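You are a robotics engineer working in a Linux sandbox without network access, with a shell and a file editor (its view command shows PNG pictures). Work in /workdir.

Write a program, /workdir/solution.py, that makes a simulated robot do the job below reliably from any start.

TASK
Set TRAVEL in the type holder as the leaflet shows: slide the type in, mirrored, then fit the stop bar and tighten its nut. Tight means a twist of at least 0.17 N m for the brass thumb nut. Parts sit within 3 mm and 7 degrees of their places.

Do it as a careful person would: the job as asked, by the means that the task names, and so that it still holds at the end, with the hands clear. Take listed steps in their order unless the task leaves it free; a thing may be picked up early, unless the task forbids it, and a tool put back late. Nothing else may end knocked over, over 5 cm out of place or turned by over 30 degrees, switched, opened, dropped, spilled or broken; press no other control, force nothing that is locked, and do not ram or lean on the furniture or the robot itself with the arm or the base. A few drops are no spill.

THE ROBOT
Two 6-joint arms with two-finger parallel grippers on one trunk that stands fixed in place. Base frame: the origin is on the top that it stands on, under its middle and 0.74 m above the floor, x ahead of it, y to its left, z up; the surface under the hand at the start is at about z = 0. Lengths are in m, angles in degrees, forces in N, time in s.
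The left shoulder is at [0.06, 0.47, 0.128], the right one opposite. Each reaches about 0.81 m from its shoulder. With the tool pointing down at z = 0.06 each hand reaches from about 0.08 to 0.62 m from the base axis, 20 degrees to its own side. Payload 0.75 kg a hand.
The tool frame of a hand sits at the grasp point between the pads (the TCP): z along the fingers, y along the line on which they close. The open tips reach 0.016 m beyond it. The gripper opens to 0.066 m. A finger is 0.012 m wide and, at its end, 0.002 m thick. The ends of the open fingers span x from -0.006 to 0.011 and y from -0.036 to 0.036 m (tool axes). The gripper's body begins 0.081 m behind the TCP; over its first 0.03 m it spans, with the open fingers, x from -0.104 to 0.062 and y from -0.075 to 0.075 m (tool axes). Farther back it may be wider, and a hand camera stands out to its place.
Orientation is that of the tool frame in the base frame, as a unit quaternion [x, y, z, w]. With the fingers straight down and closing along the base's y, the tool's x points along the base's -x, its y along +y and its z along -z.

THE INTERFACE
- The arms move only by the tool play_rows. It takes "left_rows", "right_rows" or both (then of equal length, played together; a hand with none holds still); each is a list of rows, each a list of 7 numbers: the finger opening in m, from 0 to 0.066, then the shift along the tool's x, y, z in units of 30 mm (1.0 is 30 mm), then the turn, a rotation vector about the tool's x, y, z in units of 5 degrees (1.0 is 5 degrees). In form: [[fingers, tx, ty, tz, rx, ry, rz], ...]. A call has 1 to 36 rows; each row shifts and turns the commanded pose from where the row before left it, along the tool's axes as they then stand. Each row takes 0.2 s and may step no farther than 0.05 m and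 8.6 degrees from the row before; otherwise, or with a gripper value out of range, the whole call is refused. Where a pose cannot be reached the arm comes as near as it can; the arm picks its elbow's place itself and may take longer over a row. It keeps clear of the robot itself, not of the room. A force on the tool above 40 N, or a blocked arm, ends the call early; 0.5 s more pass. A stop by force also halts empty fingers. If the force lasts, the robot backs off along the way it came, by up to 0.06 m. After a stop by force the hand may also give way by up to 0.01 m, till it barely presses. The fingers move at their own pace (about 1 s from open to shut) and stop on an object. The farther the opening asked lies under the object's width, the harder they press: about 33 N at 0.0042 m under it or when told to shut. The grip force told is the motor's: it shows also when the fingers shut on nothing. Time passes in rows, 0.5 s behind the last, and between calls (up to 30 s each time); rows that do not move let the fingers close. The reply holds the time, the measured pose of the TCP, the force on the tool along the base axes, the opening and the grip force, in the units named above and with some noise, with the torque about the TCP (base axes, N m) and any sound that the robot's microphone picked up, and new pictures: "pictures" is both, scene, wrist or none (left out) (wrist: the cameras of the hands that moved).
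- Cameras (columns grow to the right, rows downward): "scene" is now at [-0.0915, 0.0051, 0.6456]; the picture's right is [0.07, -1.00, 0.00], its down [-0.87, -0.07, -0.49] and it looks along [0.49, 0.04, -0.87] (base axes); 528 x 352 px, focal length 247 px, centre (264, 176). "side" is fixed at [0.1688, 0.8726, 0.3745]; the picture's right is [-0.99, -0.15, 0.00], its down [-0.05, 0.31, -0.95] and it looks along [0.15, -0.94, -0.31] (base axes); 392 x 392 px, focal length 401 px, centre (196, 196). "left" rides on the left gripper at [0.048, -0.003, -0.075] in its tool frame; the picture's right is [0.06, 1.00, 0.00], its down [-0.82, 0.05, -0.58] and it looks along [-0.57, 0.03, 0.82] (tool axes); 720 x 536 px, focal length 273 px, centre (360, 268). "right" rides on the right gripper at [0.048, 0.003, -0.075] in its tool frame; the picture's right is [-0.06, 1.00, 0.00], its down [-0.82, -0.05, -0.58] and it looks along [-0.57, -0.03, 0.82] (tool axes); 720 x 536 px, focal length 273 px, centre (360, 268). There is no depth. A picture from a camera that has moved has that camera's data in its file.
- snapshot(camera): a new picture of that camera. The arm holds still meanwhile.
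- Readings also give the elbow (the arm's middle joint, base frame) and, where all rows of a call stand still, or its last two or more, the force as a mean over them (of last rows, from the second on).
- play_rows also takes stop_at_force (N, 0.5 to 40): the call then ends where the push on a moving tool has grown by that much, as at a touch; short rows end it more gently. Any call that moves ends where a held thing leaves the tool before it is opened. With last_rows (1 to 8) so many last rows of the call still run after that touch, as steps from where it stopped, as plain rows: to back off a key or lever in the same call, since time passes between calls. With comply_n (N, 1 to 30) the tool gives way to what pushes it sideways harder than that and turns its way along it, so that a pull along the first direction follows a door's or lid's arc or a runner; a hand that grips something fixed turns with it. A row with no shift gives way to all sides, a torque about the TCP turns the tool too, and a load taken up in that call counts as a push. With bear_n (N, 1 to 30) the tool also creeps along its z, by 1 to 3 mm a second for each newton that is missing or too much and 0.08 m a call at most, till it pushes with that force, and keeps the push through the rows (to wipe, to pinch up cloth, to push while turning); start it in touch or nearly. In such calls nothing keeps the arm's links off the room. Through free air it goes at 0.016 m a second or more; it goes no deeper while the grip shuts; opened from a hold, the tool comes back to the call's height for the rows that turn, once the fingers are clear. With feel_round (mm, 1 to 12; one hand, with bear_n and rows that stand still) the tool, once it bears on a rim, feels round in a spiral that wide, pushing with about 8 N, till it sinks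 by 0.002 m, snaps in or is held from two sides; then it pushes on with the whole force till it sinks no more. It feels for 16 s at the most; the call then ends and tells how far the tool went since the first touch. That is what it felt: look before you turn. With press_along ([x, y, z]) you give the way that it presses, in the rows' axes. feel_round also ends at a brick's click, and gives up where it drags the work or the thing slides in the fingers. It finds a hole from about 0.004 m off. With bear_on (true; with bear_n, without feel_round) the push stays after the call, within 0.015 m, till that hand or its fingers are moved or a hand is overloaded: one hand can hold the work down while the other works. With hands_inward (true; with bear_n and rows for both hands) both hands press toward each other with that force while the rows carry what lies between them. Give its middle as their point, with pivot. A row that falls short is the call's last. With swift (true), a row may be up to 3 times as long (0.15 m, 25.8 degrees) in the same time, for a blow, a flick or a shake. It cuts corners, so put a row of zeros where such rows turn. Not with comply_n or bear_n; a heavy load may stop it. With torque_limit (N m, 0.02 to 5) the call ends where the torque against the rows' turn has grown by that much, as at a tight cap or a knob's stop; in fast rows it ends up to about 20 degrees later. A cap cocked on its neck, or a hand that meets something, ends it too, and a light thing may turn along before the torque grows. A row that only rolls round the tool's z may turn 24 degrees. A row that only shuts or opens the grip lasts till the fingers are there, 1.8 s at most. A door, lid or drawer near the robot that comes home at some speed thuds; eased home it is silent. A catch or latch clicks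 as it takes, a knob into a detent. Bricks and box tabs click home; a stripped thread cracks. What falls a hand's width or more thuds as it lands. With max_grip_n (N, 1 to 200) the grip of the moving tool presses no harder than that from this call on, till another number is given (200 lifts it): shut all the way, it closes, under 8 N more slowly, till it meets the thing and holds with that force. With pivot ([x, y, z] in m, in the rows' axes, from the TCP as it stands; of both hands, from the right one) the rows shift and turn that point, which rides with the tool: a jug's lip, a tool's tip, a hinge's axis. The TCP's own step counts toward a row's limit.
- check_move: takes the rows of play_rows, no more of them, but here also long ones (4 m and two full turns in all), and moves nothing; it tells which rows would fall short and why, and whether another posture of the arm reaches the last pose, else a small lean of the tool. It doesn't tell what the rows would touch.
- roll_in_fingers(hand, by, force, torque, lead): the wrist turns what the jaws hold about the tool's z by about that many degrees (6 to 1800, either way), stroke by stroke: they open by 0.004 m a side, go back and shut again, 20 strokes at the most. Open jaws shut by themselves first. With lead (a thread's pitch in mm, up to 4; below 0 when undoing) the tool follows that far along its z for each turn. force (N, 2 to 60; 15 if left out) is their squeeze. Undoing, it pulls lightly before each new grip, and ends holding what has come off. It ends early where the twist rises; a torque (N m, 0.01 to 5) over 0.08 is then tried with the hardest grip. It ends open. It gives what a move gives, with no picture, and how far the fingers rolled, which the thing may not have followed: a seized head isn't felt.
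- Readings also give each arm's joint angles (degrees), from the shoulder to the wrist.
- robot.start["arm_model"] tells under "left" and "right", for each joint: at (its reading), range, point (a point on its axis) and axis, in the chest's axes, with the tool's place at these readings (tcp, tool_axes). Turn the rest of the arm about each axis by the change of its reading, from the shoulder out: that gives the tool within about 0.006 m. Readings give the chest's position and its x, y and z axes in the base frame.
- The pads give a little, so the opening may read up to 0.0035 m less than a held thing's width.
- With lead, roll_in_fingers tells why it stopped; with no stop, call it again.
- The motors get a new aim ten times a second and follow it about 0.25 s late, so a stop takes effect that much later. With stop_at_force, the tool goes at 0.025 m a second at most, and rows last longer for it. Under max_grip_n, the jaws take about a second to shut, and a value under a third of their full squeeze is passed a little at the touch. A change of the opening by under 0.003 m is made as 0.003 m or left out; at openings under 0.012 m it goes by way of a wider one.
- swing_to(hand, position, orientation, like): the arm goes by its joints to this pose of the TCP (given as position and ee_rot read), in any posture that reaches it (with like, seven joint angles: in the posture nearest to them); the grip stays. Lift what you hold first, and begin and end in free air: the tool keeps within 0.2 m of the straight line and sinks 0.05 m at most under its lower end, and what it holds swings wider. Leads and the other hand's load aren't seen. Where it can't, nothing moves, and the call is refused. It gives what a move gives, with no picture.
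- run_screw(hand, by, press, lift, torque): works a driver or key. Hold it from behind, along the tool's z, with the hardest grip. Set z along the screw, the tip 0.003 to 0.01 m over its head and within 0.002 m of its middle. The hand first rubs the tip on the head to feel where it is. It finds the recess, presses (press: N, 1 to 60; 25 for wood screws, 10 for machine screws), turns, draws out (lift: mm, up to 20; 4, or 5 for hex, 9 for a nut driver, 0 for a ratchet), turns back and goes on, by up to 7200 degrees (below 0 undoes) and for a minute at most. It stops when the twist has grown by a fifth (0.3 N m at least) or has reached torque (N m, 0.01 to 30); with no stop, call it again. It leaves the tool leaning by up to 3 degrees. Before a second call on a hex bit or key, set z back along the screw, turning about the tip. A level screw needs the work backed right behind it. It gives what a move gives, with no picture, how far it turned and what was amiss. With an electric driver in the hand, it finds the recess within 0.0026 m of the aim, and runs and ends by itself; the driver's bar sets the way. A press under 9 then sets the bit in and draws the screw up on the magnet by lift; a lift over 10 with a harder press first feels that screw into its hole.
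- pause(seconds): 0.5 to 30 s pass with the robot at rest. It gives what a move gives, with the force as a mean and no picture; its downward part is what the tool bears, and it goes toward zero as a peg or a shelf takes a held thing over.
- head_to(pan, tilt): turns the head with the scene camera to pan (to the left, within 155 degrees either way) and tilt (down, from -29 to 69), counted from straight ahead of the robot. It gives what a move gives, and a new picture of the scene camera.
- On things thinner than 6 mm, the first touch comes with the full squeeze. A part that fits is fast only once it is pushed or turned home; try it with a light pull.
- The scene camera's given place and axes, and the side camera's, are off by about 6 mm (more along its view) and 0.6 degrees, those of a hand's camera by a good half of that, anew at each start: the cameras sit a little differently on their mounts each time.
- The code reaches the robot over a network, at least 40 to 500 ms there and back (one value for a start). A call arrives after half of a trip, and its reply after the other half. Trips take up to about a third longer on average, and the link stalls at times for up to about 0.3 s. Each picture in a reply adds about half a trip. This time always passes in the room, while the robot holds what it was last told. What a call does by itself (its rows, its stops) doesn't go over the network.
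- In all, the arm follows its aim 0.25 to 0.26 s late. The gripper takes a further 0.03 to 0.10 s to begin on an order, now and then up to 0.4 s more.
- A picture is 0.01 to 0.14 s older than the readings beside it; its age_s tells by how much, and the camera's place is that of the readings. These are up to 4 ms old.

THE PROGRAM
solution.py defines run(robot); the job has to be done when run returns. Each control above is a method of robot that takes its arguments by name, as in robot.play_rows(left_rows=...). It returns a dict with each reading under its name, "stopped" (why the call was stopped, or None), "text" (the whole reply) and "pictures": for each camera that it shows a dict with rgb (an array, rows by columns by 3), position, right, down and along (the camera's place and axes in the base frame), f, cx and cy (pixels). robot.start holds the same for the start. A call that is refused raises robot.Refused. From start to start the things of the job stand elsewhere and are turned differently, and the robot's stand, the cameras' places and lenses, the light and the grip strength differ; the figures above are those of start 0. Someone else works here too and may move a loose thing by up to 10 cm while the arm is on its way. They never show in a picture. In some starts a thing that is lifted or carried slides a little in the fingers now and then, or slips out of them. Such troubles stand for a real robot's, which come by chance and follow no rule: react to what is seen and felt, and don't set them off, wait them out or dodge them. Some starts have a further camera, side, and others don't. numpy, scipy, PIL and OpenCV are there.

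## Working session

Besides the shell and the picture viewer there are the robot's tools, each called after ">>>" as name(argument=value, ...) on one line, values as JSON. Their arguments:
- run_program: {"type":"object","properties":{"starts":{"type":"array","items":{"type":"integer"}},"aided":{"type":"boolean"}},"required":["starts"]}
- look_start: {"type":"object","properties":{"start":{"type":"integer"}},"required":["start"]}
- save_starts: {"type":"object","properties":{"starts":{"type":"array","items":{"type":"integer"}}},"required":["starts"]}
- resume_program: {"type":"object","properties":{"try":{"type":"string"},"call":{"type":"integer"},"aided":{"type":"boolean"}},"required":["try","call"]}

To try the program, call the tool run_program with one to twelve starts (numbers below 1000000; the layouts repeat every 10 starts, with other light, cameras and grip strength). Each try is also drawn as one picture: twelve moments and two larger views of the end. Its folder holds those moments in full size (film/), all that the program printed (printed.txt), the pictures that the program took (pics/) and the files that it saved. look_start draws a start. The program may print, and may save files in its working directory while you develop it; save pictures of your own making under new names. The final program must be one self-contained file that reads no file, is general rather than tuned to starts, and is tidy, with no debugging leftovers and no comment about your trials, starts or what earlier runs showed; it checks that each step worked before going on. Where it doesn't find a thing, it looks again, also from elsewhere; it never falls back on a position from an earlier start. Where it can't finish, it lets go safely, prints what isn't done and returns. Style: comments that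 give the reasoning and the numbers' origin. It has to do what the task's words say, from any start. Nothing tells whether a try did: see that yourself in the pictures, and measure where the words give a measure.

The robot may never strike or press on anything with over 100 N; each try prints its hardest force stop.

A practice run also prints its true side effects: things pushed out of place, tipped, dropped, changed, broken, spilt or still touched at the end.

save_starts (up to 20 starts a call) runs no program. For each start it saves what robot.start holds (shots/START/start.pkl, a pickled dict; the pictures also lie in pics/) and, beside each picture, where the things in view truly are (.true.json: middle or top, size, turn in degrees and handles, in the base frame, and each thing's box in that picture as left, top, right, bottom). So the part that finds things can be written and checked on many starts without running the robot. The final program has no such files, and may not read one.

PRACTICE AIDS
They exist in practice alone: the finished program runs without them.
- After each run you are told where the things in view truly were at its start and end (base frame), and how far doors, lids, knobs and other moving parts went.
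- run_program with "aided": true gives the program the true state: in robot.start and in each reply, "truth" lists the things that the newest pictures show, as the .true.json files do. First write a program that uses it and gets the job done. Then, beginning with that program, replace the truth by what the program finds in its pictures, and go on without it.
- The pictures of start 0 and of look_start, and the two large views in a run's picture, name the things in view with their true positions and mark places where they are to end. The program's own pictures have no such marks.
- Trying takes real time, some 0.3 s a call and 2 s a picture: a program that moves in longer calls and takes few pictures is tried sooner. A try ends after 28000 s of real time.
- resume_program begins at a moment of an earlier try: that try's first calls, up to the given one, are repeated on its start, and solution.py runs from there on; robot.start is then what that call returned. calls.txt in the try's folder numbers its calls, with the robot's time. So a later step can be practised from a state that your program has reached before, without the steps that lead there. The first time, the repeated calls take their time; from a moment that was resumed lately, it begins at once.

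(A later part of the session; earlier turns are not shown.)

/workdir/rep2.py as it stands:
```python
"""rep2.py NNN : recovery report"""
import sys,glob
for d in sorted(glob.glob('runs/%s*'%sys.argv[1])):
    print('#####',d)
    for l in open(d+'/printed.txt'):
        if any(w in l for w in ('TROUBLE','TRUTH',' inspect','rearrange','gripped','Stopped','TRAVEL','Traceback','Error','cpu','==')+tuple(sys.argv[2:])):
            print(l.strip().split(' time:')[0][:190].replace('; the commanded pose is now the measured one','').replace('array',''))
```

>>> run_program(starts=[29,34], aided=true)

```text
start 29: the program ran to its end; ended at 1787 s after 615 calls; force stops 0; side effects: none; picture: runs/028_start29/film.png
truly, at the start (base frame, m): brass diamond ornament middle [0.296, 0.447, 0.014], turned -107.0 degrees; brass l letter middle [0.289, -0.033, 0.014], turned -83.0 degrees; brass e letter middle [0.281, 0.4, 0.014], turned -107.0 degrees; brass v letter middle [0.233, 0.467, 0.014], turned -107.0 degrees; brass a letter middle [0.233, -0.041, 0.014], turned -83.0 degrees; brass r letter middle [0.344, 0.38, 0.014], turned -107.0 degrees; brass t letter middle [0.359, 0.427, 0.014], turned -107.0 degrees; brass diamond ornament middle [0.344, -0.026, 0.014], turned -83.0 degrees; blank type spacer middle [0.24, -0.09, 0.014], turned -83.0 degrees; black stop bar middle [0.409, -0.043, 0.009], turned 7.0 degrees; brass thumb nut middle [0.355, -0.075, 0.012], turned -173.0 degrees; terrazzo candle base middle [0.33, -0.445, 0.064], turned -90.0 degrees; candle holder leaflet middle [0.605, -0.445, 0.133], turned -90.0 degrees; green saucer bead middle [0.446, -0.625, 0.016], turned -90.0 degrees; beeswax candle middle [0.374, -0.697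, 0.051], turned -90.0 degrees; teal drum bead middle [0.374, -0.265, 0.02], turned -90.0 degrees
truly, at the end (base frame, m): brass diamond ornament middle [0.296, 0.447, 0.014], turned -107.0 degrees; brass l letter middle [0.289, -0.033, 0.014], turned -83.0 degrees; brass e letter middle [0.281, 0.4, 0.014], turned -107.0 degrees; brass v letter middle [0.233, 0.467, 0.014], turned -107.0 degrees; brass a letter middle [0.233, -0.041, 0.014], turned -83.0 degrees; brass r letter middle [0.344, 0.38, 0.014], turned -107.0 degrees; brass t letter middle [0.359, 0.427, 0.014], turned -107.0 degrees; brass diamond ornament middle [0.345, -0.026, 0.014], turned -83.0 degrees; blank type spacer middle [0.329, 0.154, 0.024], turned 90.0 degrees; black stop bar middle [0.329, 0.139, 0.027], turned -90.0 degrees; brass thumb nut middle [0.348, 0.139, 0.039], turned 42.0 degrees; brass k letter middle [0.218, 0.419, 0.014], turned -107.0 degrees; green type tray middle [0.307, 0.418, 0.004], turned -107.0 degrees; pink saucer bead middle [0.23, -0.265, 0.016], turned -90.0 degrees; wooden ball bead middle [0.302, -0.265, 0.023], turned -90.0 degrees; pink saucer bead middle [0.23, -0.193, 0.016], turned -90.0 degrees

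start 34: the program ran to its end; ended at 2247 s after 748 calls; force stops 0; side effects: none; picture: runs/028_start34/film.png
truly, at the start (base frame, m): brass diamond ornament middle [0.321, 0.386, 0.014], turned -84.0 degrees; brass l letter middle [0.301, -0.08, 0.014], turned -88.0 degrees; brass e letter middle [0.327, 0.336, 0.014], turned -84.0 degrees; brass v letter middle [0.256, 0.379, 0.014], turned -84.0 degrees; brass a letter middle [0.245, -0.082, 0.014], turned -88.0 degrees; brass r letter middle [0.392, 0.343, 0.014], turned -84.0 degrees; brass t letter middle [0.387, 0.393, 0.014], turned -84.0 degrees; brass diamond ornament middle [0.357, -0.078, 0.014], turned -88.0 degrees; blank type spacer middle [0.247, -0.132, 0.014], turned -88.0 degrees; black stop bar middle [0.42, -0.101, 0.009], turned 2.0 degrees; brass thumb nut middle [0.363, -0.128, 0.012], turned -178.0 degrees; blue type tray middle [0.331, -0.104, 0.004], turned -88.0 degrees; brass p letter middle [0.303, -0.13, 0.014], turned -88.0 degrees; steel type holder middle [0.33, 0.132, 0.02], turned -90.0 degrees; brass k letter middle [0.261, 0.33, 0.014], turned -84.0 degrees; wooden ball bead middle [0.374, -0.243, 0.023], turned -90.0 degrees
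truly, at the end (base frame, m): brass diamond ornament middle [0.321, 0.386, 0.014], turned -84.0 degrees; brass l letter middle [0.301, -0.08, 0.014], turned -88.0 degrees; brass e letter middle [0.327, 0.336, 0.014], turned -84.0 degrees; brass v letter middle [0.256, 0.379, 0.014], turned -84.0 degrees; brass a letter middle [0.245, -0.082, 0.014], turned -88.0 degrees; brass r letter middle [0.392, 0.343, 0.014], turned -84.0 degrees; brass t letter middle [0.387, 0.393, 0.014], turned -84.0 degrees; brass diamond ornament middle [0.357, -0.078, 0.014], turned -88.0 degrees; blank type spacer middle [0.327, 0.101, 0.024], turned 88.0 degrees; black stop bar middle [0.326, 0.086, 0.027], turned -91.0 degrees; brass thumb nut middle [0.345, 0.085, 0.039], turned 27.0 degrees; brass k letter middle [0.261, 0.33, 0.014], turned -84.0 degrees; green type tray middle [0.343, 0.363, 0.004], turned -84.0 degrees; pink saucer bead middle [0.23, -0.243, 0.016], turned -90.0 degrees; pink saucer bead middle [0.23, -0.315, 0.016], turned -90.0 degrees; teal drum bead middle [0.302, -0.243, 0.02], turned -90.0 degrees
```

```bash
cd /workdir; python rep2.py 028 stroke seen | grep -v -E "gripped" | sed 's/TRUTH//;s/got//;s/((//;s/  */ /g' | cut -c1-210
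```

```text
##### runs/028_start29
30 == spacer
37 TROUBLE DROP at [340.89 83.23] local [ -0.7 -102.57 0. ] right [353.84 106.03 64.54] 32.800000000000004
52 inspect 6 [337.93 14.89 9.56] 178 0.84
52 rearrange left 576 178 -38 [337.93 14.89 6.06] -80 0 -118 0
73 inspect 6 [256.61 111.23 10.35] 180 0.86
73 rearrange left 1 180 -2 [256.61 111.23 10.35] 152 33 -30 45
91 inspect 6 [252.86 114.92 10.31] 70 0.79
91 [241. 111. 11.] tilt 65 | [252.86, 114.92, 10.31]), 70) False
91 rearrange left 576 70 179 [252.86 114.92 6.81] 150 0 -31 0
109 inspect 6 [256.52 111.17 10.62] 70 0.83
109 [244. 108. 11.] tilt 65 | [256.52, 111.17, 10.62]), 70) False
109 rearrange left 1 70 1 [256.52 111.17 10.62] 149 33 -30 37
126 [247. 106. 10.] tilt 0 | [258.66, 109.42, 9.13]), 1) True
133 TROUBLE DROP at [322.36 84.63] local [ -19.13 -101.03 0. ] left [345.64 76.26 62.66] 20.8
144 inspect 6 [287.27 80.05 11.48] 91 0.83
144 [275. 77. 12.] tilt 90 | [287.27, 80.05, 11.48]), 91) False
144 rearrange left 576 91 -38 [287.27 80.05 7.98] 10 0 -28 0
164 inspect 6 [257.68 109.63 11.45] 90 0.83
164 [246. 107. 12.] tilt 90 | [257.68, 109.63, 11.45]), 90) False
164 rearrange left 1 90 -3 [257.68 109.63 11.45] 153 33 -30 45
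182 [244. 106. 10.] tilt 0 | [255.44, 109.46, 9.06]), 1) True
196 TROUBLE DROP at [289.47 90.48] local [-52.34 -95.18 0. ] left [311.1 77.76 60.96] 20.8
207 [256. 99. 10.] tilt 0 | [267.65, 101.94, 9.1 ]), 1) True
234 == stop bar
250 TROUBLE DROP at [348.08 92.54] local [ 6.31 -93.03 0. ] right [335.2 114.75 63.25] 22.8
263 [349. 68. 19.] tilt 0 | [360.25, 71.86, 17.38]), 0) True
271 TROUBLE DROP at [340.81 84.62] local [ -0.78 -100.97 0. ] left [319.58 96.95 62.5 ] 63.4
283 [350. 68. 19.] tilt 0 | [361.97, 71.4 , 17.51]), 0) True
291 TROUBLE DROP at [342.44 70.05] local [ 0.73 -115.91 0. ] left [316.92 67.78 61.77] 63.4
318 == thumb nut
326 TROUBLE DROP at [351.41 51.95] local [ 9.86 -134. 0. ] right [346.43 77.8 63.74] 33.6
338 [344. 25. 8.] tilt 0 | [355.95, 29.07, 6.5 ]), 0) True
345 TROUBLE DROP at [345.6 49.95] local [ 3.67 -135.61 0. ] left [336.89 73.76 62.62] 32.800000000000004
356 inspect 6 [374.43 52.44 8.64] 49 0.92
356 [362. 48. 10.] tilt 49 | [374.43, 52.44, 8.64]), 49) False
356 rearrange left 332 49 84 [374.43 52.44 6. ] -100 0 -16 0
374 inspect 6 [256.42 107.75 9.36] 54 0.93
374 [245. 104. 10.] tilt 52 | [256.42, 107.75, 9.36]), 54) False
374 rearrange left 1 54 -8 [256.42 107.75 9.36] 158 33 -30 21
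390 [246. 107. 8.] tilt 0 | [257.01, 110.41, 7.41]), 1) True
399 TROUBLE DROP at [309.63 96.37] local [-32.11 -88.89 0. ] left [333.22 90.87 61.97] 33.4
410 [277. 100. 8.] tilt 0 | [288.93, 103.34, 7.18]), 0) True
427 seen 36.8
435 stroke 37.0 255 0.02 0.05 22.8 [ 19.3 -42.06 43.73] [6 3 6]
442 seen 35.9
450 stroke 36.3 255 0.06 0.02 22.8 [ 19.6 -41.93 42.7 ] [0 4 1]
454 seen 34.8
462 stroke 35.6 255 0.05 0.02 22.8 [ 19.03 -42.38 41.97] [0 1 5]
472 seen 34.5
484 stroke 34.9 255 0.02 0.05 22.8 [ 19.87 -42.58 42.4 ] [3 8 3 3 4 4 5]
488 seen 33.8
496 stroke 34.2 255 0.05 0.02 22.8 [ 19.54 -42.4 41. ] [0 0 4]
501 seen 33.7
535 stroke 33.5 255 0.05 0.05 22.8 [ 19.09 -42.13 40.45] [ 4 0 0 2 1 0 0 4 4 -1 5 3 5 1 0 5 3 1 0 2 4 0 4 0 5 6 -1 3 5]
541 seen 32.4
579 stroke 32.7 255 0.04 0.07 22.8 [ 19.03 -42.37 38.83] [5 0 1 7 1 1 4 2 1 4 1 5 0 5 2 0 2 1 0 1 0 3 3 9 5 4 3 5 7 8 1 3 4]
583 seen 31.9
608 stroke 32.0 144 0.05 0.29 23.0 [ 18.53 -42.24 38.77] [-2 0 3 1 7 2 0 6 2 3 4 2 4 11 12 20 24 22 30 34]
Stopped, as the last look does not show these at their places: ornament, L, E, V, A, R, T, ornament.
cpu 110.377239157
##### runs/028_start34
27 == spacer
34 TROUBLE DROP at [298.83 -19.72] local [ -45.53 -159.12 0. ] right [305.65 3.42 61.95] 32.800000000000004
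47 [272. -30. 6.] tilt 90 | [286.65, -22.5 , 3.87]), 91) False
47 rearrange right 576 91 47 [286.65 -22.5 6. ] 100 0 147 0
66 [248. 57. 6.] tilt 90 | [260.57, 63.7 , 5.26]), 90) False
66 rearrange left 1 90 3 [260.57 63.7 6.5 ] 147 33 -30 45
82 [244. 59. 10.] tilt 0 | [257.1 , 65.33, 9.25]), 1) True
92 TROUBLE DROP at [333.2 38.58] local [ -10.09 -101.73 0. ] left [357.8 29.97 63.78] 20.7
104 [256. 30. 6.] tilt 90 | [269.62, 36.69, 4.87]), 91) False
104 rearrange left 576 91 68 [269.62 36.69 6. ] 80 0 148 0
124 [243. 57. 6.] tilt 90 | [256.11, 63.87, 5.24]), 91) False
124 rearrange left 1 91 1 [256.11 63.87 6.5 ] 149 33 -30 45
142 [244. 58. 10.] tilt 0 | [256.42, 64.65, 9.23]), 1) True
150 TROUBLE DROP at [293.39 65.43] local [-49.47 -73.7 0. ] left [320.05 66.31 62.72] 20.7
161 inspect 6 [281.39 85.72 11.78] 89 0.84
161 [269. 79. 12.] tilt 90 | [281.39, 85.72, 11.78]), 89) False
161 rearrange left 576 89 91 [281.39 85.72 8.28] 150 0 -119 0
179 inspect 6 [258.32 62.91 11.66] 92 0.86
179 [245. 57. 12.] tilt 90 | [258.32, 62.91, 11.66]), 92) False
179 rearrange left 1 92 -1 [258.32 62.91 11.66] 151 33 -30 45
196 [242. 60. 10.] tilt 0 | [255.22, 66.27, 9.26]), 0) True
221 == stop bar
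238 TROUBLE DROP at [401.78 -59.39] local [ 56.16 -200.73 0. ] right [381.83 -41.11 62.64] 23.0
252 [405. -87. 9.] tilt 0 | [420.94, -76.46, 8.03]), 1) True
259 TROUBLE DROP at [365.63 -9.37] local [ 21.55 -150.13 0. ] right [349.18 10.64 61.28] 23.0
273 inspect 6 [381.15 -25.87 7.74] 13 0.88
273 [367. -35. 11.] tilt 13 | [381.15, -25.87, 7.74]), 13) False
273 rearrange right 576 13 -32 [381.15 -25.87 6. ] 90 0 58 0
292 [246. 56. 5.] tilt 0 | [258.67, 62.28, 4.73]), 0) True
299 TROUBLE DROP at [312.18 54.01] local [-30.81 -85.56 0. ] left [336.5 50.38 63.17] 63.3
312 [290. 37. 5.] tilt 180 | [303.27, 45.06, 4.21]), 0) True
328 == thumb nut
337 TROUBLE DROP at [359.96 -1.48] local [ 16. -141.83 0. ] right [355.29 22.19 63.1 ] 33.9
351 inspect 6 [357.45 6.97 9.66] 139 0.9
351 [344. -2. 13.] tilt 138 | [357.45, 6.97, 9.66]), 139) False
351 rearrange right 164 139 51 [357.45 6.97 6.16] 100 0 151 0
371 inspect 6 [250.89 62.41 7.15] 176 0.95
371 rearrange left 1 176 0 [250.89 62.41 7.15] 150 33 -30 45
393 [229. 68. 8.] tilt 0 | [241.44, 74.6 , 7.5 ]), 1) True
402 TROUBLE DROP at [330.39 48.12] local [-12.91 -91.88 0. ] left [354.32 41.1 61.57] 33.300000000000004
414 inspect 6 [284.5 57.5 6.71] 176 0.94
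414 rearrange left 568 176 0 [284.5 57.5 6. ] 10 0 10 0
432 inspect 6 [259.01 64.28 6.99] 176 0.95
432 [246. 58. 8.] tilt 180 | [259.01, 64.28, 6.99]), 176) False
432 rearrange left 1 176 0 [259.01 64.28 6.99] 150 33 -30 45
451 inspect 6 [239.8 80.03 9.37] 51 0.92
451 [227. 73. 10.] tilt 52 | [239.8 , 80.03, 9.37]), 51) False
451 rearrange left 576 51 53 [239.8 80.03 6. ] -80 0 -27 0
468 inspect 6 [258.08 64.62 9.42] 53 0.93
468 [245. 58. 10.] tilt 52 | [258.08, 64.62, 9.42]), 53) False
468 rearrange left 1 53 -2 [258.08 64.62 9.42] 152 33 -30 20
484 [246. 54. 8.] tilt 0 | [258.8 , 60.69, 7.72]), 1) True
494 TROUBLE DROP at [313.79 48.61] local [-29.41 -90.98 0. ] left [337.79 46.09 63.59] 32.800000000000004
506 inspect 6 [295.67 47.85 8.8 ] 51 0.91
506 [282. 41. 10.] tilt 52 | [295.67, 47.85, 8.8 ]), 51) False
506 rearrange left 320 51 -129 [295.67 47.85 6. ] 140 20 11 20
517 TROUBLE the left arm was stopped: stopped in row 6 (left hand): the held thing left the tool left [295.55 49.54 48.99] 0.0
531 [286. 58. 8.] tilt 0 | [298.7 , 65.5 , 7.37]), 1) True
561 seen 36.4
569 stroke 37.0 255 0.06 0.0 22.700000000000003 [ 21.94 -42.4 44.68] [0 0 2]
575 seen 36.3
583 stroke 36.3 255 0.04 0.03 23.0 [ 18.99 -42.41 41.99] [1 1 6]
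587 seen 35.3
595 stroke 35.6 255 0.06 0.01 23.0 [ 19.93 -42.18 41.8 ] [ 1 -2 2]
604 seen 34.8
612 stroke 34.9 255 0.06 0.03 22.700000000000003 [ 16.09 -42.42 40.68] [1 0 6]
623 seen 34.0
631 stroke 34.2 255 0.06 0.03 23.0 [ 19.04 -42.48 40.39] [3 3 2]
637 seen 33.2
671 stroke 33.5 255 0.06 0.04 23.0 [ 19.9 -42.66 40.64] [ 0 -1 0 -5 0 -2 3 3 1 0 -2 0 0 4 3 2 -1 4 0 1 3 1 5 1 4 2 0 1 2]
675 seen 32.2
709 stroke 32.7 255 0.07 0.05 23.0 [ 16.03 -43.83 37.34] [6 1 5 1 1 2 2 1 4 3 2 0 3 1 4 1 3 1 2 2 2 1 4 1 4 4 1 3 1]
715 seen 31.8
741 stroke 32.0 159 0.05 0.28 23.0 [ 17.43 -42.83 37.31] [ 6 5 3 3 1 5 2 0 4 5 0 0 2 2 7 10 13 19 27 24 30]
Stopped, as the last look does not show these at their places: ornament, L, E, V, A, R, T, ornament.
cpu 134.061451312
```

```bash
cd /workdir && ls && cat build.sh && wc -l src/*.py exp/rec.py exp/dev.py && cat exp/dev.py exp/rec.py
```

```text
__pycache__
an1.py
an2.pkl
an2.py
an3.py
an3b.py
an4.py
an5.py
an6.py
ba0.py
build.sh
c1.py
c2.py
exp
f1.py
f2.py
f3.py
f4.py
f5.py
f6.py
fakearm.py
g1.py
g2.py
g3.py
g4.py
g5.py
g6.py
g7.py
g8.py
gl.pkl
hf.py
kin.py
lag.py
lag2.py
lag3.py
lag4.py
lag5.py
lay.py
lib_tmp.py
logs.py
mkresume.py
mont.py
n1.py
n10.py
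n11.py
n2.py
n3.py
n4.py
n5.py
n6.py
n7.py
n8.py
n9.py
pics
po.pkl
rep.py
rep2.py
runs
shots
show.py
solution.py
src
src_bak1
src_bak2
start0
sub.py
summ.py
t1.py
t10.py
t11.py
t12.py
t13.py
t14.py
t15.py
t16.py
t17.py
t18.py
t19.py
t2.py
t20.py
t3.py
t4.py
t5.py
t6.py
t7.py
t8.py
t9.py
v
#!/bin/bash
# usage: build.sh [dev files...]
cd /workdir; cat src/*.py "$@" > solution.py; python -m py_compile solution.py && wc -l solution.py
   61 src/10_base.py
  240 src/20_arm.py
  172 src/30_edges.py
  147 src/40_models.py
  187 src/50_parts.py
  151 src/55_fallen.py
  674 src/60_job.py
   12 exp/rec.py
   16 exp/dev.py
 1660 total

import traceback,time
np.set_printoptions(precision=2,suppress=True,linewidth=200,legacy='1.25')
REC=[None];JOB=[None]
def note(*a):
    print('%4d'%REC[0].n if REC[0] else '',*a)
_init=Job.__init__
def _i(self,robot): _init(self,robot);JOB[0]=self
Job.__init__=_i
_run=run
def run(robot):
    REC[0]=Rec(robot)
    try: _run(REC[0])
    finally:
        job=JOB[0];print('cpu',time.process_time())
        pickle.dump({a.side:(a.error,a.frame) for a in (job.left,job.right)}|{'holder':job.holder},open('cal.pkl','wb'))
import pickle, numpy as np, cv2
class Rec:
    def __init__(s,robot):
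        s.r=robot;s.start=robot.start;s.Refused=robot.Refused;s.f=open('log.pkl','wb');s.tag='';s.n=-1
        s.dump('start',{},robot.start)
    def dump(s,name,kw,o):
        s.n+=1;o=dict(o);o['pictures']={c:{**p,'rgb':cv2.imencode('.png',p['rgb'])[1]} for c,p in o.get('pictures',{}).items()}
        pickle.dump((name,kw,o,s.tag),s.f);s.f.flush()
    def __getattr__(s,name):
        def f(**kw):
            o=getattr(s.r,name)(**kw);s.last=o;s.dump(name,kw,o);return o
        return f
```

```bash
cd /workdir && cat src/10_base.py src/20_arm.py
```

```text
import cv2
import numpy as np
from scipy.ndimage import map_coordinates
from scipy.optimize import minimize
from scipy.spatial.transform import Rotation


class Trouble(Exception):
    """A step did not work; the text says what was seen."""


# ---------------------------------------------------------------- geometry
# Poses are 4 x 4 matrices. Lengths are in mm and angles in degrees, except
# joint angles and rotation vectors, which are in radians.

inv = np.linalg.inv
norm = np.linalg.norm


def motion(shift=(0, 0, 0), turn=(0, 0, 0)):
    pose = np.eye(4)
    pose[:3, :3] = cv2.Rodrigues(np.array(turn, float))[0]
    pose[:3, 3] = shift
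    return pose


def at(x=0.0, y=0.0, z=0.0, yaw=0.0):
    return motion((x, y, z), (0, 0, np.radians(yaw)))


def down(x=0.0, y=0.0, z=0.0, yaw=0.0, lean=0.0):
    """Fingertips at a point, pointing down and, by lean, forward along the yaw."""
    return at(x, y, z, yaw) @ motion(turn=(0, np.radians(180 - lean), 0))


def moved(pose, points):
    return np.asarray(points, float) @ pose[:3, :3].T + pose[:3, 3]


def turn_of(pose):
    return Rotation.from_matrix(pose[:3, :3]).as_rotvec()


def gap(pose, goal):
    """Shift and turn, along the base axes, that take pose to goal."""
    return np.r_[goal[:3, 3] - pose[:3, 3], turn_of(goal @ inv(pose))]


def yaw_of(pose):
    """Heading, read off the y axis, which a leaning tool keeps level."""
    return np.degrees(np.arctan2(-pose[0, 1], pose[1, 1]))


def tilt_of(pose):
    return np.degrees(np.arccos(np.clip(pose[2, 2], -1, 1)))


def wrapped(angle, period=360):
    return (angle + period / 2) % period - period / 2


# -------------------------------------------------------------------- arms

TIP = np.array([3.0, 0, 16])    # the middle between the fingertips, from the TCP
OPEN = 66.0
JOINTS = [0, 1, 3, 4, 5, 6]     # the third joint of the readings is a dummy
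LEAST_TURN = np.radians([0.03, 0.03, 0.04, 0.06, 0.06, 0.15])   # smaller turns are worth under 0.3 mm

# What the readings do not show, and how large it may be: an offset of each joint,
# sag of four joints per mm of lever, a shift of the arm and the camera's seat.
OFFSET, SAG, SHIFT, SEAT = slice(0, 6), slice(6, 10), slice(10, 13), slice(13, 19)
SAGGING = [1, 2, 3, 4]
ERROR_SIGMA = np.r_[np.radians([1, 0.7, 1, 3, 3, 3]), [1.5e-5] * 4, [3] * 3,
                    [3] * 3, [np.radians(0.3)] * 3]

# The cameras' seats as the task gives them, moved from the TCP to the fingertips.
CAMERA_SEAT = {
    "left": motion((48, -3, -75) - TIP, np.radians([-28.09, -26.46, 83.61])),
    "right": motion((48, 3, -75) - TIP, np.radians([-26.87, -28.54, 90.21])),
}


class Lag:
    """Foretells how far the joints of an arm come to rest from their aims, from its last moves
    (a Gaussian process). A joint's way is 1 or -1 as it last turned, and 0 if it stood still."""

    def __init__(self, chain):
        self.chain = chain
        self.q, self.way, self.extra, self.weights = np.zeros((4, 0, 6))

    def typical(self, q, way):
        """Sag and friction as the readings of both arms showed them. At the shoulder
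        both grow with the hand's lever, here in units of 100 mm."""
        lever = -self.chain(q)[1][2, 1] / 100
        sag, friction = [0, 0.33 * lever - 0.8, -0.1, 0, 0.2, 0], [0.32, 0.15 * lever, 0.5, 0.15, 0.15, 0.3]
        return np.radians(sag - way * friction)

    def kinship(self, q, way, index):
        """Moves are akin by posture, by way and by time. The spreads, in degrees, are those
        that foretold logged moves best."""
        near = np.exp(-((q[:, None, 1:] - self.q[:, 1:]) ** 2).sum(2) / (2 * np.radians(24) ** 2))
        recent = np.exp(-np.abs(index[:, None] - np.arange(len(self.q))) / 3)
        same = way.T[:, :, None] * self.way.T[:, None]
        return 0.4 ** 2 + 0.1 ** 2 * same + near * (0.22 ** 2 + 0.08 ** 2 * same) + recent * 0.13 ** 2 * (1 + same)

    def learn(self, q, way, lag):
        extra = lag - self.typical(q, way)
        self.q, self.way, self.extra = (np.vstack([old[-150:], new]) for old, new in
                                        ((self.q, q), (self.way, way), (self.extra, extra)))
        noise = np.where(self.way.T == 0, 10, 0.1)[:, None] ** 2 * np.eye(len(self.q))
        kinship = self.kinship(self.q, self.way, np.arange(len(self.q)))
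        self.weights = np.linalg.solve(kinship + noise, self.extra.T[..., None])[..., 0].T

    def expected(self, q, way):
        kinship = self.kinship(q[None], way[None], np.array([len(self.q)]))[:, 0].T
        return self.typical(q, way) + (kinship * self.weights).sum(0)


class Arm:
    """One arm, steered by the true pose of the point between its fingertips."""

    def __init__(self, robot, side):
        self.robot, self.side = robot, side
        model = robot.start["arm_model"][side]
        chest = np.array(robot.start["chest position"])
        self.zero = np.radians(model["at"])[JOINTS]
        self.limits = np.radians(model["range"])[JOINTS]
        self.points = 1000 * (np.array(model["point"])[JOINTS] + chest)
        axes = np.array(model["axis"])[JOINTS]
        self.axes = axes / norm(axes, axis=1)[:, None]
        turn = Rotation.from_matrix(np.array(model["tool_axes"]).T).as_rotvec()
        self.zero_pose = motion(1000 * (model["tcp"] + chest), turn)
        self.roll_way = np.r_[np.zeros(5), np.sign(self.axes[5] @ self.zero_pose[:3, 2])]
        self.error = np.zeros(len(ERROR_SIGMA))
        self.frame = np.eye(4)      # takes this arm's base frame to the one that both arms share
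        self.read(robot.start)
        self.aim = self.q.copy()
        self.opening = self.width
        self.lag = Lag(self.chain)

    def chain(self, q):
        """TCP pose and Jacobian of the arm as drawn."""
        link, axes, points = np.eye(4), [], []
        for axis, point, angle in zip(self.axes, self.points, q - self.zero):
            axes.append(link[:3, :3] @ axis)
            points.append(moved(link, point))
            step = motion(turn=axis * angle)
            step[:3, 3] = point - step[:3, :3] @ point
            link = link @ step
        pose = link @ self.zero_pose
        return pose, np.vstack([np.cross(axes, pose[:3, 3] - np.array(points)).T, np.array(axes).T])

    def true_chain(self, q, error=None):
        """Fingertip pose and Jacobian with the hidden errors allowed for."""
        error = self.error if error is None else error
        bent = q + error[OFFSET]
        bent[SAGGING] -= error[SAG] * self.chain(q)[1][2, SAGGING]
        pose, jacobian = self.chain(bent)
        jacobian[:3] += np.cross(jacobian[3:].T, pose[:3, :3] @ TIP).T
        return self.frame @ motion(error[SHIFT]) @ pose @ motion(TIP), jacobian

    def seat(self, error=None):
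        seat = (self.error if error is None else error)[SEAT]
        return motion(seat[:3]) @ CAMERA_SEAT[self.side] @ motion(turn=seat[3:])

    @property
    def pose(self):
        return self.true_chain(self.q)[0]

    def solve(self, chain, goal, q):
        """Joint angles near q that bring chain to goal, or None."""
        weight = np.r_[1, 1, 1, 200, 200, 200]      # the hand is some 200 mm long
        for _ in range(40):
            pose, jacobian = chain(q)
            miss, jacobian = gap(pose, goal) * weight, jacobian * weight[:, None]
            if norm(miss) < 0.02:
                return q
            step = np.linalg.solve(jacobian.T @ jacobian + np.eye(6), jacobian.T @ miss)
            q = q + step * min(1, 0.3 / np.abs(step).max())
        return None

    def joints_for(self, goal, q, margin=1):
        """Joint angles near q for a true pose, by margin degrees inside the limits, or None."""
        q = self.solve(self.true_chain, goal, q)
        if q is None:
            return None
        q = np.r_[q[:5], wrapped(q[5], 2 * np.pi)]
        return q if np.all(np.minimum(q - self.limits[:, 0], self.limits[:, 1] - q) > np.radians(margin)) else None

    def reaches(self, *goals):
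        """Whether poses are in easy reach. A stretched elbow is soft and wayward; folded beyond
        152 degrees, it lets the hand meet the arm's own foot."""
        postures = (self.joints_for(goal, self.q, 5) for goal in goals)
        return all(q is not None and 24 < np.degrees(q[2]) < 150 for q in postures)

    def read(self, reply):
        turn = Rotation.from_quat(reply[self.side + "_ee_rot"]).as_rotvec()
        pose = motion(1000 * np.array(reply[self.side + "_position"]), turn)
        coarse = np.radians(reply[self.side + "_joint angles"])[JOINTS]
        fine = self.solve(self.chain, pose, coarse)     # the pose is told with more digits
        self.q = coarse if fine is None else fine
        self.width = 1000 * reply[self.side + "_width"]
        self.reply = reply

    def play(self, aims, rest=1, picture=False):
        """Run through joint aims; the rows are the steps between their TCP poses."""
        opening = float(np.clip(self.opening, 0, OPEN)) / 1000
        rows, last = [], self.chain(self.aim)[0]
        for aim in aims:
            pose = self.chain(aim)[0]
            step = inv(last) @ pose
            rows.append([opening, *(step[:3, 3] / 30).tolist(), *(np.degrees(turn_of(step)) / 5).tolist()])
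            last = pose
        rows += [[opening, 0, 0, 0, 0, 0, 0]] * rest
        for first in range(0, len(rows), 36):
            pictures = "wrist" if picture and first + 36 >= len(rows) else "none"
            try:
                self.read(self.robot.play_rows(**{self.side + "_rows": rows[first:first + 36]}, pictures=pictures))
            except self.robot.Refused as refusal:
                self.aim = aims[min(first, len(aims)) - 1] if first else self.aim
                raise Trouble("a move of the %s arm was refused: %s" % (self.side, refusal))
            if self.reply["stopped"] or "out of reach" in self.reply["text"]:
                self.aim = self.q.copy()
                raise Trouble("the %s arm was stopped: %s" % (self.side, self.reply["stopped"] or "out of reach"))
        if len(aims):
            self.aim = aims[-1]

    def plan(self, start, goal, q, pace):
        """Joint angles along a straight line that eases in and out, or None."""
        def heading(pose):
            # The wrist cannot roll through the direction that faces the shoulder.
            away = np.degrees(np.arctan2(*(pose[1::-1, 3] - self.points[0, 1::-1])))
            return away + wrapped(yaw_of(pose) - away)

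        yaws = heading(start), heading(goal)
        first, last = (motion(turn=turn_of(at(yaw=-yaw) @ pose)) for yaw, pose in zip(yaws, (start, goal)))
        tilt = turn_of(inv(first) @ last)
        shift = goal[:3, 3] - start[:3, 3]
        # Easing makes the middle rows 1.57 times the mean; 8.6 degrees a row is the limit.
        count = int(max(norm(shift) / pace, np.hypot(yaws[1] - yaws[0], np.degrees(norm(tilt))) / 4.5)) + 1
        path = []
        for part in (1 - np.cos(np.pi * np.arange(1, count + 1) / count)) / 2:
            pose = at(*(start[:3, 3] + part * shift), yaws[0] + part * (yaws[1] - yaws[0]))
            q = self.joints_for(pose @ first @ motion(turn=part * tilt), q)
            if q is None:
                return None
            path.append(q)
        return path

    def move(self, *goals, pace=20, touching=False, **options):
        """Go through true poses, at a mean of pace mm a row. Each joint's aim leads by its
        lag, so that the hand follows the line even where a joint turns back."""
        start, path = self.pose, [self.q]
        for goal in goals:
            leg = self.plan(start, goal, path[-1], pace)
            if leg is None:
                raise Trouble("the %s hand cannot reach %s" % (self.side, np.round(goal[:3, 3])))
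            start, path = goal, path + leg
        aims, held, way = [], self.q.copy(), np.zeros(6)
        for q in path[1:]:
            moves = np.abs(q - held) > LEAST_TURN
            way[moves], held[moves] = np.sign(q - held)[moves], q[moves]
            aims.append(held - self.lag.expected(q, way))
        self.play(aims, **options)
        if not touching:
            # A joint that stuck, though it was to turn a little, lags by more than it shows.
            stuck = (np.abs(self.q - path[0]) < np.radians(0.04)) & (np.ptp(path, axis=0) < np.radians(0.5))
            self.lag.learn(self.q, way, self.q - self.aim - way * stuck * np.radians(0.1))

    def settle(self, goal, within=0.6, tries=8):
        """Correct until the fingertips are that near to goal, or twice that in height."""
        for _ in range(tries):
            miss = gap(self.pose, goal)
            if norm(miss[:3] * (1, 1, 0.5)) < within and np.degrees(norm(miss[3:])) < 0.3 + within / 2:
                break
            self.move(goal, pace=2, rest=0)
        if _ == tries - 1: note("      settle", _, gap(self.pose, goal)[:3], np.degrees(gap(self.pose, goal)[3:]))  # DEV

    def roll(self, angle):
        """Turn the wrist alone, clockwise as seen from behind it, by 8 degrees a row."""
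        steps = np.linspace(0, np.radians(angle), int(np.ceil(abs(angle) / 8)) + 1)[1:]
        self.play([self.aim + step * self.roll_way for step in steps])

    def twist(self):
        """The torque with which the wrist turns clockwise, its own friction included, in N m."""
        return -self.chain(self.q)[0][:3, 2] @ self.reply[self.side + "_wrist_torque"]

    def relax(self):
        """Stop pressing on whatever the hand touches."""
        self.move(self.pose, touching=True)

    def set_fingers(self, opening):
        self.opening = opening
        self.play([], rest=5)       # they take up to a second

    def look(self):
        if self.side not in self.reply["pictures"]:
            self.reply["pictures"] = self.robot.snapshot(camera=self.side)["pictures"]
        return Shot(self)
```

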